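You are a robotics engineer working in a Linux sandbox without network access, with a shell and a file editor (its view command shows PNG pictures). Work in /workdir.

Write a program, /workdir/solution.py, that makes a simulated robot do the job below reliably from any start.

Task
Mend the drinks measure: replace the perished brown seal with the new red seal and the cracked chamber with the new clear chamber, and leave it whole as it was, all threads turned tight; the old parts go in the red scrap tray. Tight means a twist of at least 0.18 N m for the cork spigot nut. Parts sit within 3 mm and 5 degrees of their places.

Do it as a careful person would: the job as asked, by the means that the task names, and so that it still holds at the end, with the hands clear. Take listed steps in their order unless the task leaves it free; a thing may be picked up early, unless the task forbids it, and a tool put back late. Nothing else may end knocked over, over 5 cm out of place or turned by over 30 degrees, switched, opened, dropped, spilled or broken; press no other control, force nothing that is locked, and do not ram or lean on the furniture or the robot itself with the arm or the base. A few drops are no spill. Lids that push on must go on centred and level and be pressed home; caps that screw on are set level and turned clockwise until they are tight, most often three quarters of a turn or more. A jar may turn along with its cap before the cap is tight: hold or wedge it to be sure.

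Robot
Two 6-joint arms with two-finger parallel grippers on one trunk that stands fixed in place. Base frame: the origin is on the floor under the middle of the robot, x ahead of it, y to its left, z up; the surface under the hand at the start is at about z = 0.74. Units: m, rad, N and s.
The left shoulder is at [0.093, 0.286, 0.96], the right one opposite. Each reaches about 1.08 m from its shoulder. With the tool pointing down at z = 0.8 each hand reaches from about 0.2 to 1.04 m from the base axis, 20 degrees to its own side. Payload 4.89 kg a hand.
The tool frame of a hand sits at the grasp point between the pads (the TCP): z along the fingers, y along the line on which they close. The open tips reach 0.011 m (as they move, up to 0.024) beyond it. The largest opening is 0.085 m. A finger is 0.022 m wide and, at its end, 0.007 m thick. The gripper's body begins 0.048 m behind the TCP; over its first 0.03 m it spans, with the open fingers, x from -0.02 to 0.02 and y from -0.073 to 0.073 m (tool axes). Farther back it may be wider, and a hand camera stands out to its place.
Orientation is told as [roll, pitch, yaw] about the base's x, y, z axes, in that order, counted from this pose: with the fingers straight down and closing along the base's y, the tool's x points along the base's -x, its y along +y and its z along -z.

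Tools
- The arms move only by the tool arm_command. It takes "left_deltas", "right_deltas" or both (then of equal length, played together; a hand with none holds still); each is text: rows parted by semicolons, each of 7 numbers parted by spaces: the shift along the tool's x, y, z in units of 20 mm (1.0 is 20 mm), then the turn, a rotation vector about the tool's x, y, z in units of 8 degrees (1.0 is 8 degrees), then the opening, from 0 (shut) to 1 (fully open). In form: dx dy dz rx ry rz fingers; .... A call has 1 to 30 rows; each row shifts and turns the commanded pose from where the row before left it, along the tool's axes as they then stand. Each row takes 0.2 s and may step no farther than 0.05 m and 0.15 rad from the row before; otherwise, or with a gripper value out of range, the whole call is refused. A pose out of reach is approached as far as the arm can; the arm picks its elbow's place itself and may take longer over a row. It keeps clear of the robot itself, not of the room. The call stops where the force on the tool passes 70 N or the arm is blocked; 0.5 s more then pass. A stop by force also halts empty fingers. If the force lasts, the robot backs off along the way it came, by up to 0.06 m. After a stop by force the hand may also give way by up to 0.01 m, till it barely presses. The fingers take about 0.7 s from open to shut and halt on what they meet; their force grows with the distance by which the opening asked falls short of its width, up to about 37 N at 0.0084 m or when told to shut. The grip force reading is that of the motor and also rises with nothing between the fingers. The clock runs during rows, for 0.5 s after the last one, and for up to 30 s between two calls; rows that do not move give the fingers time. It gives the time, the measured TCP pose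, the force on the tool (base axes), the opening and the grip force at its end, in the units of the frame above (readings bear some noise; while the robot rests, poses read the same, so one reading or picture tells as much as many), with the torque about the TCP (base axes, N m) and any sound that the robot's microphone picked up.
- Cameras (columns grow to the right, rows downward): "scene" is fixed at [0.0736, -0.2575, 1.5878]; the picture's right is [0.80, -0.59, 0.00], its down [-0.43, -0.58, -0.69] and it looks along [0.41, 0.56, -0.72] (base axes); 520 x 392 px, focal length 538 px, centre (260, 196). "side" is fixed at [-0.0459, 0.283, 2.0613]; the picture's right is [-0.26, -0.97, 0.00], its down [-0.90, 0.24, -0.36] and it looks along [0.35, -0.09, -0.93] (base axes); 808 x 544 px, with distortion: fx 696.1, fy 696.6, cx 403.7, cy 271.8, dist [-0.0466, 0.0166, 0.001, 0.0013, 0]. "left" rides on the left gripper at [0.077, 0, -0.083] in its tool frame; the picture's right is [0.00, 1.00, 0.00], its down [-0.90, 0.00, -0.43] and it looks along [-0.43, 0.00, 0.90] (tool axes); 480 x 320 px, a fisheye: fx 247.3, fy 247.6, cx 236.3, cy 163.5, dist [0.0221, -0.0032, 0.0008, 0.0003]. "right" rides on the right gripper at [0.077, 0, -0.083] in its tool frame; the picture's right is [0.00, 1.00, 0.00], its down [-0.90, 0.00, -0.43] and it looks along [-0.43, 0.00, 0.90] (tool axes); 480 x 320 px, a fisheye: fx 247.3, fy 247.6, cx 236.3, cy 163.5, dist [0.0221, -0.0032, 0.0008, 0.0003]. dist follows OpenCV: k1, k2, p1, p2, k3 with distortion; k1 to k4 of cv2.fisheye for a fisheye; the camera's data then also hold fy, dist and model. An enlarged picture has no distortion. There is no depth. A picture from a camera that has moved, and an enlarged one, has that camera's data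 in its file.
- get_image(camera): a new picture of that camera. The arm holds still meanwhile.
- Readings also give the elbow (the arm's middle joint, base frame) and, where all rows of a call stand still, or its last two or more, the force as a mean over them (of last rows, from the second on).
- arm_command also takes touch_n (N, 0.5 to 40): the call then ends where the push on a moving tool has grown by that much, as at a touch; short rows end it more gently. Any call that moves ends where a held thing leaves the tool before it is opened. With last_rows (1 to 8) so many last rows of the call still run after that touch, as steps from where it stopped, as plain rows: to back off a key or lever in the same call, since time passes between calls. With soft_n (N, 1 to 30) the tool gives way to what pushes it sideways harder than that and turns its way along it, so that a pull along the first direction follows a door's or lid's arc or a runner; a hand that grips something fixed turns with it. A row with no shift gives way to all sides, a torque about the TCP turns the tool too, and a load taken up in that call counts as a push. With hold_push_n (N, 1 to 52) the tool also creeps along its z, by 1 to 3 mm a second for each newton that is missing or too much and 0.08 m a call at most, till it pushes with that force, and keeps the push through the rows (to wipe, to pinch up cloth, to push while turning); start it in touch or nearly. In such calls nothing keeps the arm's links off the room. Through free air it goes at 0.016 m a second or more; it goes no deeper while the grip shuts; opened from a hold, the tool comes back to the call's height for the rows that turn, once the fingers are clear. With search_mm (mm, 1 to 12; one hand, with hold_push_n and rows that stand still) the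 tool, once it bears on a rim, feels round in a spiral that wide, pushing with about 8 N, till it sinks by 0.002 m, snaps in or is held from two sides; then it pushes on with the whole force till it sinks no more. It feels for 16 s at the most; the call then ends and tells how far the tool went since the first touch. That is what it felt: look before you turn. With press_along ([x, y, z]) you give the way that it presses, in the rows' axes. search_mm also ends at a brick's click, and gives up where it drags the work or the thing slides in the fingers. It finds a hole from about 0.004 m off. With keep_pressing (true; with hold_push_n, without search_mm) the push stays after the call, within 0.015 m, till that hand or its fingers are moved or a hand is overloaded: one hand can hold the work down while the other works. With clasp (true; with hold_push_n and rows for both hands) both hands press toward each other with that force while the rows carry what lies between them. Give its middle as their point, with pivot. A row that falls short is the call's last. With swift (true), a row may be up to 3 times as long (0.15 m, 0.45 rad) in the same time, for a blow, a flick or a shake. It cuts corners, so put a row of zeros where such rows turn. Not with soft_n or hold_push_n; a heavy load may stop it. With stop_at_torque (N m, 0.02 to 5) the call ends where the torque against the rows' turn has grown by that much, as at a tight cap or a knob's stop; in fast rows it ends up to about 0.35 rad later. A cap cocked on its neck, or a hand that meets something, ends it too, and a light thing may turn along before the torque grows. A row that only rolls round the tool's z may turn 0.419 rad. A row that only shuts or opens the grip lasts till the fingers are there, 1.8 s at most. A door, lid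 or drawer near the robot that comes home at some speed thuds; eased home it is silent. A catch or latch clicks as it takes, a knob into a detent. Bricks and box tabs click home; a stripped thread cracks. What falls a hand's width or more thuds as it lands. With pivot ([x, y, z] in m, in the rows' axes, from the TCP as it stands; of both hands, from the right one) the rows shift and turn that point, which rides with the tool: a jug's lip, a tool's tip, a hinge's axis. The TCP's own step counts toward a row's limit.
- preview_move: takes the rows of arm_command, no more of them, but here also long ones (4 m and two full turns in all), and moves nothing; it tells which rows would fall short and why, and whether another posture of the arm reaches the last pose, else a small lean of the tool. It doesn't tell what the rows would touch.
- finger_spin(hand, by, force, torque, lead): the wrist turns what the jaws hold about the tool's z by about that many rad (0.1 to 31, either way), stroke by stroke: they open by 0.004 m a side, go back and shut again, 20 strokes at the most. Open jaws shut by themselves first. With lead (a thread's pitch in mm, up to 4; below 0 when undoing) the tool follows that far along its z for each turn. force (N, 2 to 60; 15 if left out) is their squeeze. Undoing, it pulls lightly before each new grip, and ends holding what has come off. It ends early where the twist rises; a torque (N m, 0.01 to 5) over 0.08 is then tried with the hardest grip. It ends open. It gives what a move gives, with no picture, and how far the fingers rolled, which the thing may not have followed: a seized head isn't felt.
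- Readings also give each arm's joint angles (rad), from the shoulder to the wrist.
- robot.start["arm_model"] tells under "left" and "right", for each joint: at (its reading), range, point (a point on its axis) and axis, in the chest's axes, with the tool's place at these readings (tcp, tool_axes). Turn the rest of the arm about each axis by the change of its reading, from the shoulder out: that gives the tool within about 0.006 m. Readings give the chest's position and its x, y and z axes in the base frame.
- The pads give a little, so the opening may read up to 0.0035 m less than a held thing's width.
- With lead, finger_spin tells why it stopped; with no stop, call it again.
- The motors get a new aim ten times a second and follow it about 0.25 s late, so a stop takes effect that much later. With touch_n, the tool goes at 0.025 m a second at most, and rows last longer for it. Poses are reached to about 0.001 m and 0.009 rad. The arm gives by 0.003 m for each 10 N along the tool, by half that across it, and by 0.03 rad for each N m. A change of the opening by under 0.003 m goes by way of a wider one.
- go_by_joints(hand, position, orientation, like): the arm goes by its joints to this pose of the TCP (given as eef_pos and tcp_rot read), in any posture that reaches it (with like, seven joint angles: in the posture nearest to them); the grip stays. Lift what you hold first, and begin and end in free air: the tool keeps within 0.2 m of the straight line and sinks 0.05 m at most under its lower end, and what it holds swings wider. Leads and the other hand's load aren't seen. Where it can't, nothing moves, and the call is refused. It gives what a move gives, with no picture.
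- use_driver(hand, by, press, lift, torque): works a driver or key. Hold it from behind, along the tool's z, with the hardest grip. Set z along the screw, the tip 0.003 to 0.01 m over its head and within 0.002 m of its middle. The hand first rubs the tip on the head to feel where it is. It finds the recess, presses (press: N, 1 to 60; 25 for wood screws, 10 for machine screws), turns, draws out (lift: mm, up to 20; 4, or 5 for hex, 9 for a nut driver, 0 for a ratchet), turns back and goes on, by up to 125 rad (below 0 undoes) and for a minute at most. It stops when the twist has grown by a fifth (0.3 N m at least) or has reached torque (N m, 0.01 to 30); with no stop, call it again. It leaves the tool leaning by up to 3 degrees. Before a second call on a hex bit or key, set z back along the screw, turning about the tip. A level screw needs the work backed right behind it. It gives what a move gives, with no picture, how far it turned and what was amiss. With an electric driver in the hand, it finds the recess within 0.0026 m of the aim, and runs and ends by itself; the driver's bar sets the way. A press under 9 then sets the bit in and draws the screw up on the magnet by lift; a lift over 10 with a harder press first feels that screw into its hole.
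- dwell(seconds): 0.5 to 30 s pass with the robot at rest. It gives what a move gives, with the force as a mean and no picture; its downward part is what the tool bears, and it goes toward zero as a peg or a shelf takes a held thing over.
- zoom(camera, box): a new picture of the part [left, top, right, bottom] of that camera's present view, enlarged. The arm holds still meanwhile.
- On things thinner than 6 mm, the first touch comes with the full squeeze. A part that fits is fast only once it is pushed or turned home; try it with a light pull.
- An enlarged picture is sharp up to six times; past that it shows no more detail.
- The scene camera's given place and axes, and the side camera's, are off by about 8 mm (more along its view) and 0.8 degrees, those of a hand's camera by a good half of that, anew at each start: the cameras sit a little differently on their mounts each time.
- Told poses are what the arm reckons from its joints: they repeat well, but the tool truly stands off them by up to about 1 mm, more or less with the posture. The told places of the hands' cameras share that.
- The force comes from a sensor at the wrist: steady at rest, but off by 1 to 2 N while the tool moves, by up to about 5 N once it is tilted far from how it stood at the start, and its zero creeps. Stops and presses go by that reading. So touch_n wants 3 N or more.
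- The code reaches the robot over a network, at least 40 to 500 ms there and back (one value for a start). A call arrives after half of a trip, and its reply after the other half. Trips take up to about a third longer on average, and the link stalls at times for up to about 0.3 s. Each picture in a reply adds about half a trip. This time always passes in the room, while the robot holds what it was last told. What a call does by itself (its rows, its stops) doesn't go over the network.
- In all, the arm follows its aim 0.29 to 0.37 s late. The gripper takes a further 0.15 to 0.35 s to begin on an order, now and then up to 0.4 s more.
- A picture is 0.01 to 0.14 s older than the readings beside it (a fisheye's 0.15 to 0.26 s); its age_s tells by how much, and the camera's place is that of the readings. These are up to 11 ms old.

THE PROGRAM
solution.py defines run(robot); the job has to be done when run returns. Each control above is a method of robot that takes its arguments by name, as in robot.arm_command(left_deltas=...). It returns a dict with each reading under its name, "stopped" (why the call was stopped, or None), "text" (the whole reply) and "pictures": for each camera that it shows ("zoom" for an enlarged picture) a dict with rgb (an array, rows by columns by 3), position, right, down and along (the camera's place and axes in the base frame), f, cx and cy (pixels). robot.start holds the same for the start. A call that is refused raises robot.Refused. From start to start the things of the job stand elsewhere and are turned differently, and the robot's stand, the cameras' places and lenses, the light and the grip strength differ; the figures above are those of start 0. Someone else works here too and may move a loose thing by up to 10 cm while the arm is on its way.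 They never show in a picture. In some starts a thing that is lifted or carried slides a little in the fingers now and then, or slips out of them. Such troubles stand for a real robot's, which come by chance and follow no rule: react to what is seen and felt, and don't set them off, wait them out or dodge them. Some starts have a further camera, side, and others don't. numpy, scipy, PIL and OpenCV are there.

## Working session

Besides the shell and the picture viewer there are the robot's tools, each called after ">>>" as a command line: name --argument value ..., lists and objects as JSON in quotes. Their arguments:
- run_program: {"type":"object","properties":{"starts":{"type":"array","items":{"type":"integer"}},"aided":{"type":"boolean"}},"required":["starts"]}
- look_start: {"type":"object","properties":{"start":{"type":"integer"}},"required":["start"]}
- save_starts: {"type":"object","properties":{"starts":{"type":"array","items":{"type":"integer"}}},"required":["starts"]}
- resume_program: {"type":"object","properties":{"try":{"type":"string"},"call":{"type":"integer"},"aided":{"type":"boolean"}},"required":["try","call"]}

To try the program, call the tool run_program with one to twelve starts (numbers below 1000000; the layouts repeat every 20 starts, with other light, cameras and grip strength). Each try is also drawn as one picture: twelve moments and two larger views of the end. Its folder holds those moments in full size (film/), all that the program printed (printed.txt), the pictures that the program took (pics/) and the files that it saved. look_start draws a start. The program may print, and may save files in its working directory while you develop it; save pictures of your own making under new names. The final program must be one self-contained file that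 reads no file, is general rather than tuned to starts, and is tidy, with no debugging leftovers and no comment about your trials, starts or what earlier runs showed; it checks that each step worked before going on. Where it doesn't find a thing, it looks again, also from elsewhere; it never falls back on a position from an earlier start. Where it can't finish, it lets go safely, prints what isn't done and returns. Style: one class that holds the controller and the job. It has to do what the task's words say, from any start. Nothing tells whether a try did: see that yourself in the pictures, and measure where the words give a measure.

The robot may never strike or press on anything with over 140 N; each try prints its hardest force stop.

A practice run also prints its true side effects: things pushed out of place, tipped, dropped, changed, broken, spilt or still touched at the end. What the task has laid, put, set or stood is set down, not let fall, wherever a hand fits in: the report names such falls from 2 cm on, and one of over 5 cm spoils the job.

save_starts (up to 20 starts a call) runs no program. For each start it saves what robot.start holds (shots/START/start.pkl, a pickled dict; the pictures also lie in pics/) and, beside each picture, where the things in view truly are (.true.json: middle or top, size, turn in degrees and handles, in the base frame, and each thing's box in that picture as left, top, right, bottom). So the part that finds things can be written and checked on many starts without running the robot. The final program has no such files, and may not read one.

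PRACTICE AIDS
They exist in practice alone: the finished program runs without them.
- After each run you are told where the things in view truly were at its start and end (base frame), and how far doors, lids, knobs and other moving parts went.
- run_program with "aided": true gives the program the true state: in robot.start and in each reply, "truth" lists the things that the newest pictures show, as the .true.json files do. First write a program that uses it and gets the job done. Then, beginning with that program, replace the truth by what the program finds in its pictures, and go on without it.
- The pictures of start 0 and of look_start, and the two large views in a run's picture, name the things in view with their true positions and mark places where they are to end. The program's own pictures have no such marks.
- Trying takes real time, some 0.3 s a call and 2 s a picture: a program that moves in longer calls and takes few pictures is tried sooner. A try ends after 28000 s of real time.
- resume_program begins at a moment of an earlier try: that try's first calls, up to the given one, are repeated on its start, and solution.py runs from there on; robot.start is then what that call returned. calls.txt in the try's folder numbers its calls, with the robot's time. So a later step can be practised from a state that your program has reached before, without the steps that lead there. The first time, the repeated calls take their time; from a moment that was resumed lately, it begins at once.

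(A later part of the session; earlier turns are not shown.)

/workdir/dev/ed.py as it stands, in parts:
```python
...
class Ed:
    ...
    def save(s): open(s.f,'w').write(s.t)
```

View /workdir/runs/034_start700078/film.png

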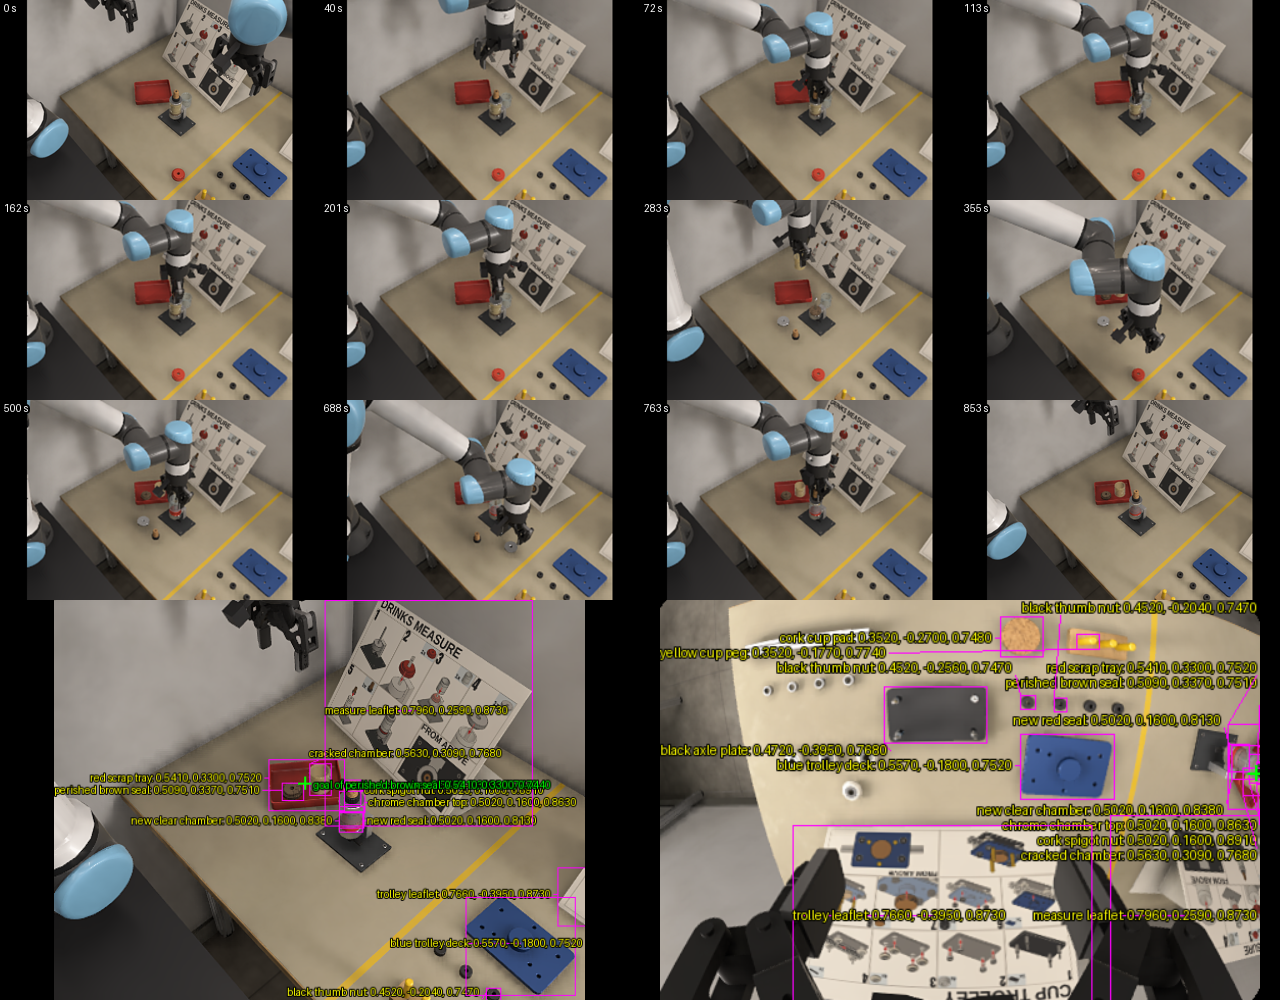

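```bash
cd /workdir; ls runs/034_start700078/pics | wc -l; ls runs/034_start700078/pics | grep png | tail -42 | tr '\n' ' '; grep -n zoom runs/034_start700078/calls.txt | tail -42 | awk '{printf "%s:%s ", $1,$2}'
```

```text
198
280_zoom.png 295_zoom.png 304_zoom.png 306_zoom.png 309_zoom.png 317_zoom.png 321_zoom.png 331_zoom.png 333_zoom.png 335_zoom.png 344_zoom.png 349_zoom.png 351_zoom.png 354_zoom.png 358_zoom.png 360_zoom.png 368_zoom.png 371_zoom.png 374_zoom.png 382_zoom.png 385_zoom.png 387_zoom.png 399_zoom.png 401_zoom.png 412_zoom.png 415_zoom.png 422_zoom.png 424_zoom.png 433_zoom.png 437_zoom.png 446_zoom.png 448_zoom.png 450_zoom.png 452_zoom.png 455_zoom.png 463_zoom.png 467_zoom.png 514_zoom.png 516_zoom.png 519_zoom.png 523_zoom.png 525_zoom.png 242:242:411.8 255:255:447.9 264:264:464.4 266:266:467.3 268:268:474.2 276:276:488.0 280:280:494.2 289:289:510.1 291:291:513.0 293:293:518.2 301:301:529.7 306:306:537.9 308:308:540.8 311:311:548.3 314:314:559.4 316:316:562.4 324:324:578.2 327:327:584.3 329:329:587.3 337:337:601.9 340:340:607.2 342:342:610.2 353:353:632.2 355:355:635.2 365:365:656.6 368:368:662.4 375:375:675.9 377:377:678.9 385:385:694.0 389:389:700.2 398:398:714.2 400:400:717.1 402:402:721.8 404:404:724.0 406:406:727.0 414:414:740.5 418:418:749.0 463:463:834.9 465:465:837.9 468:468:843.6 471:471:847.4 473:473:849.3 
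```

```bash
cd /workdir; python3 - <<'E'
from PIL import Image, ImageDraw
import glob
d='runs/034_start700078/pics/'
ns=[333,335,344,349,351,354,358,360,368,371,374,382,385,387,399,401,412,415,422,424,433,437,446,448]
W=210
o=Image.new('RGB',(W*6,W*4))
for i,n in enumerate(ns):
    m=Image.open(f'{d}{n}_zoom.png').convert('RGB'); m.thumbnail((W,W)); ImageDraw.Draw(m).text((3,3),str(n),fill='yellow'); o.paste(m,(i%6*W,i//6*W))
o.save('dev/t.jpg',quality=88)
runs=sorted(glob.glob('runs/034_start*'))
o=Image.new('RGB',(250*5,250*4))
for i,r in enumerate(runs):
    z=sorted(glob.glob(r+'/pics/*_zoom.png'))
    for j,k in enumerate((-4,-3)):
        m=Image.open(z[k]).convert('RGB'); m.thumbnail((250,250)); ImageDraw.Draw(m).text((3,3),r[14:],fill='yellow'); o.paste(m,(i%5*250,(i//5*2+j)*250))
o.save('dev/t2.jpg',quality=88)
E
```

```text
(no output)
```

View /workdir/dev/t.jpg

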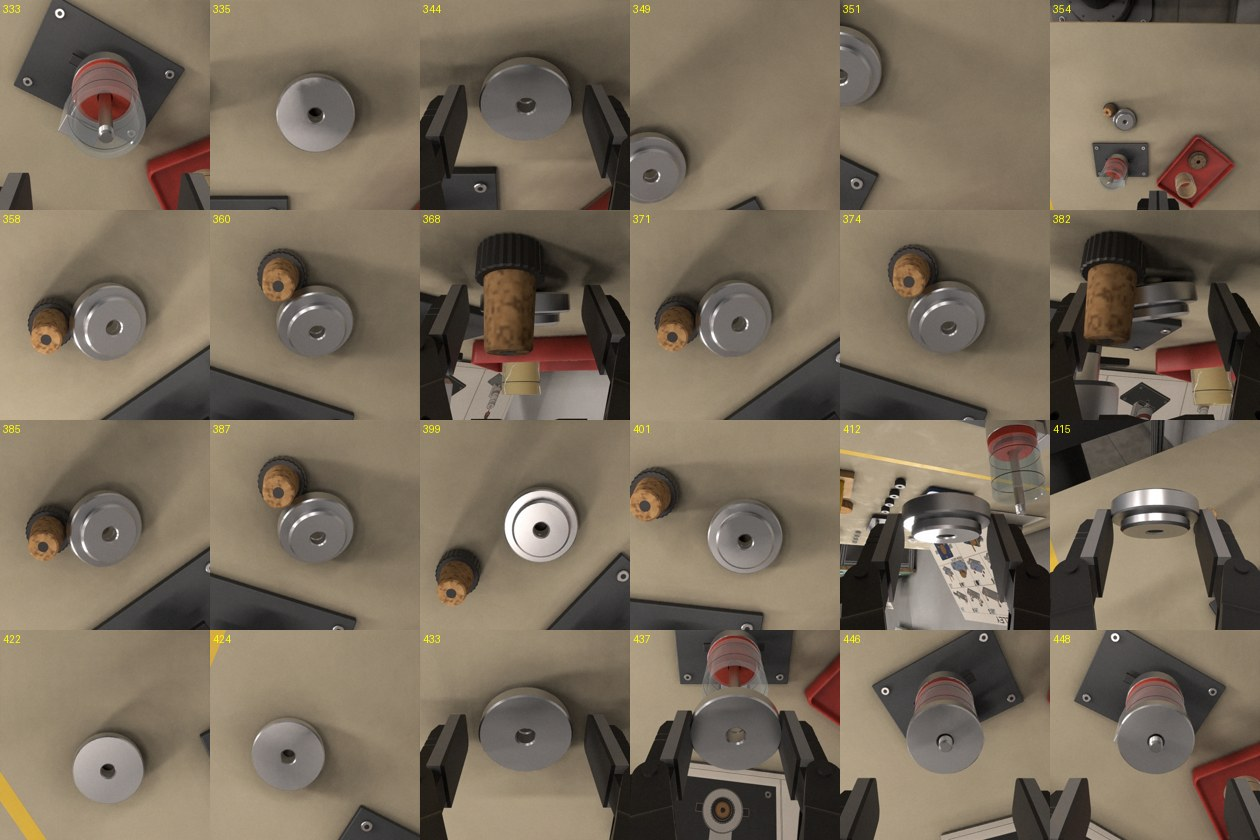

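View /workdir/dev/t2.jpg

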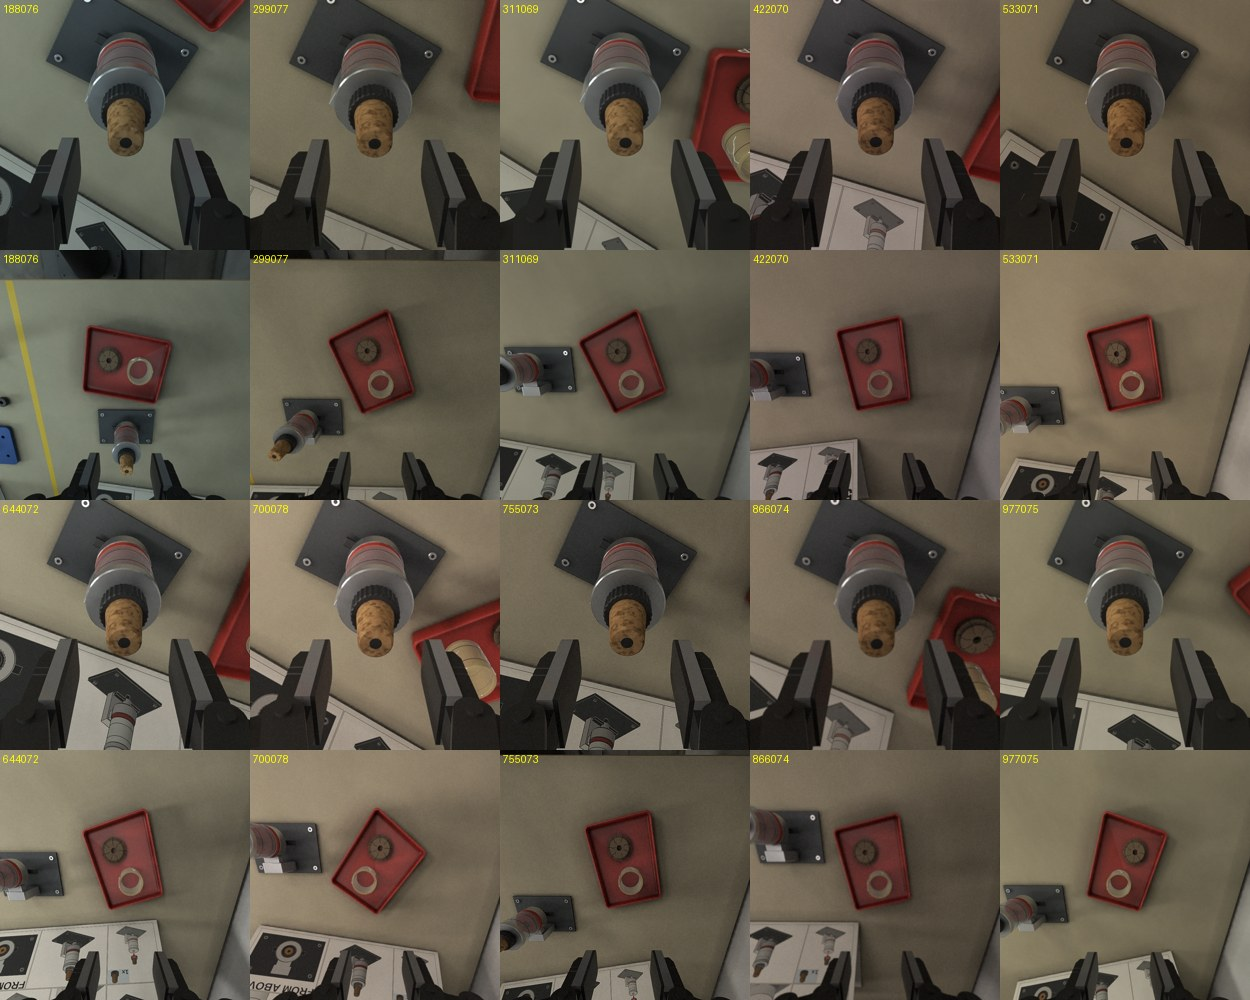

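```bash
cd /workdir; cmp solution.py runs/034_start700078/solution.py && cmp solution.py main.py && echo "final file is the tested one"; grep -nE "open\(|pickle|truth|aided|TODO|debug" solution.py; awk 'length>120' solution.py | wc -l; grep -c "^class " solution.py; grep -L "^The measure is mended" runs/03[134]_start*/printed.txt; grep -l ": it " runs/03[134]_start*/printed.txt
```

```text
final file is the tested one
0
1
runs/031_start51/printed.txt
runs/031_start53/printed.txt
runs/031_start57/printed.txt
runs/033_start6064/printed.txt
runs/033_start8066/printed.txt
runs/034_start700078/printed.txt
```

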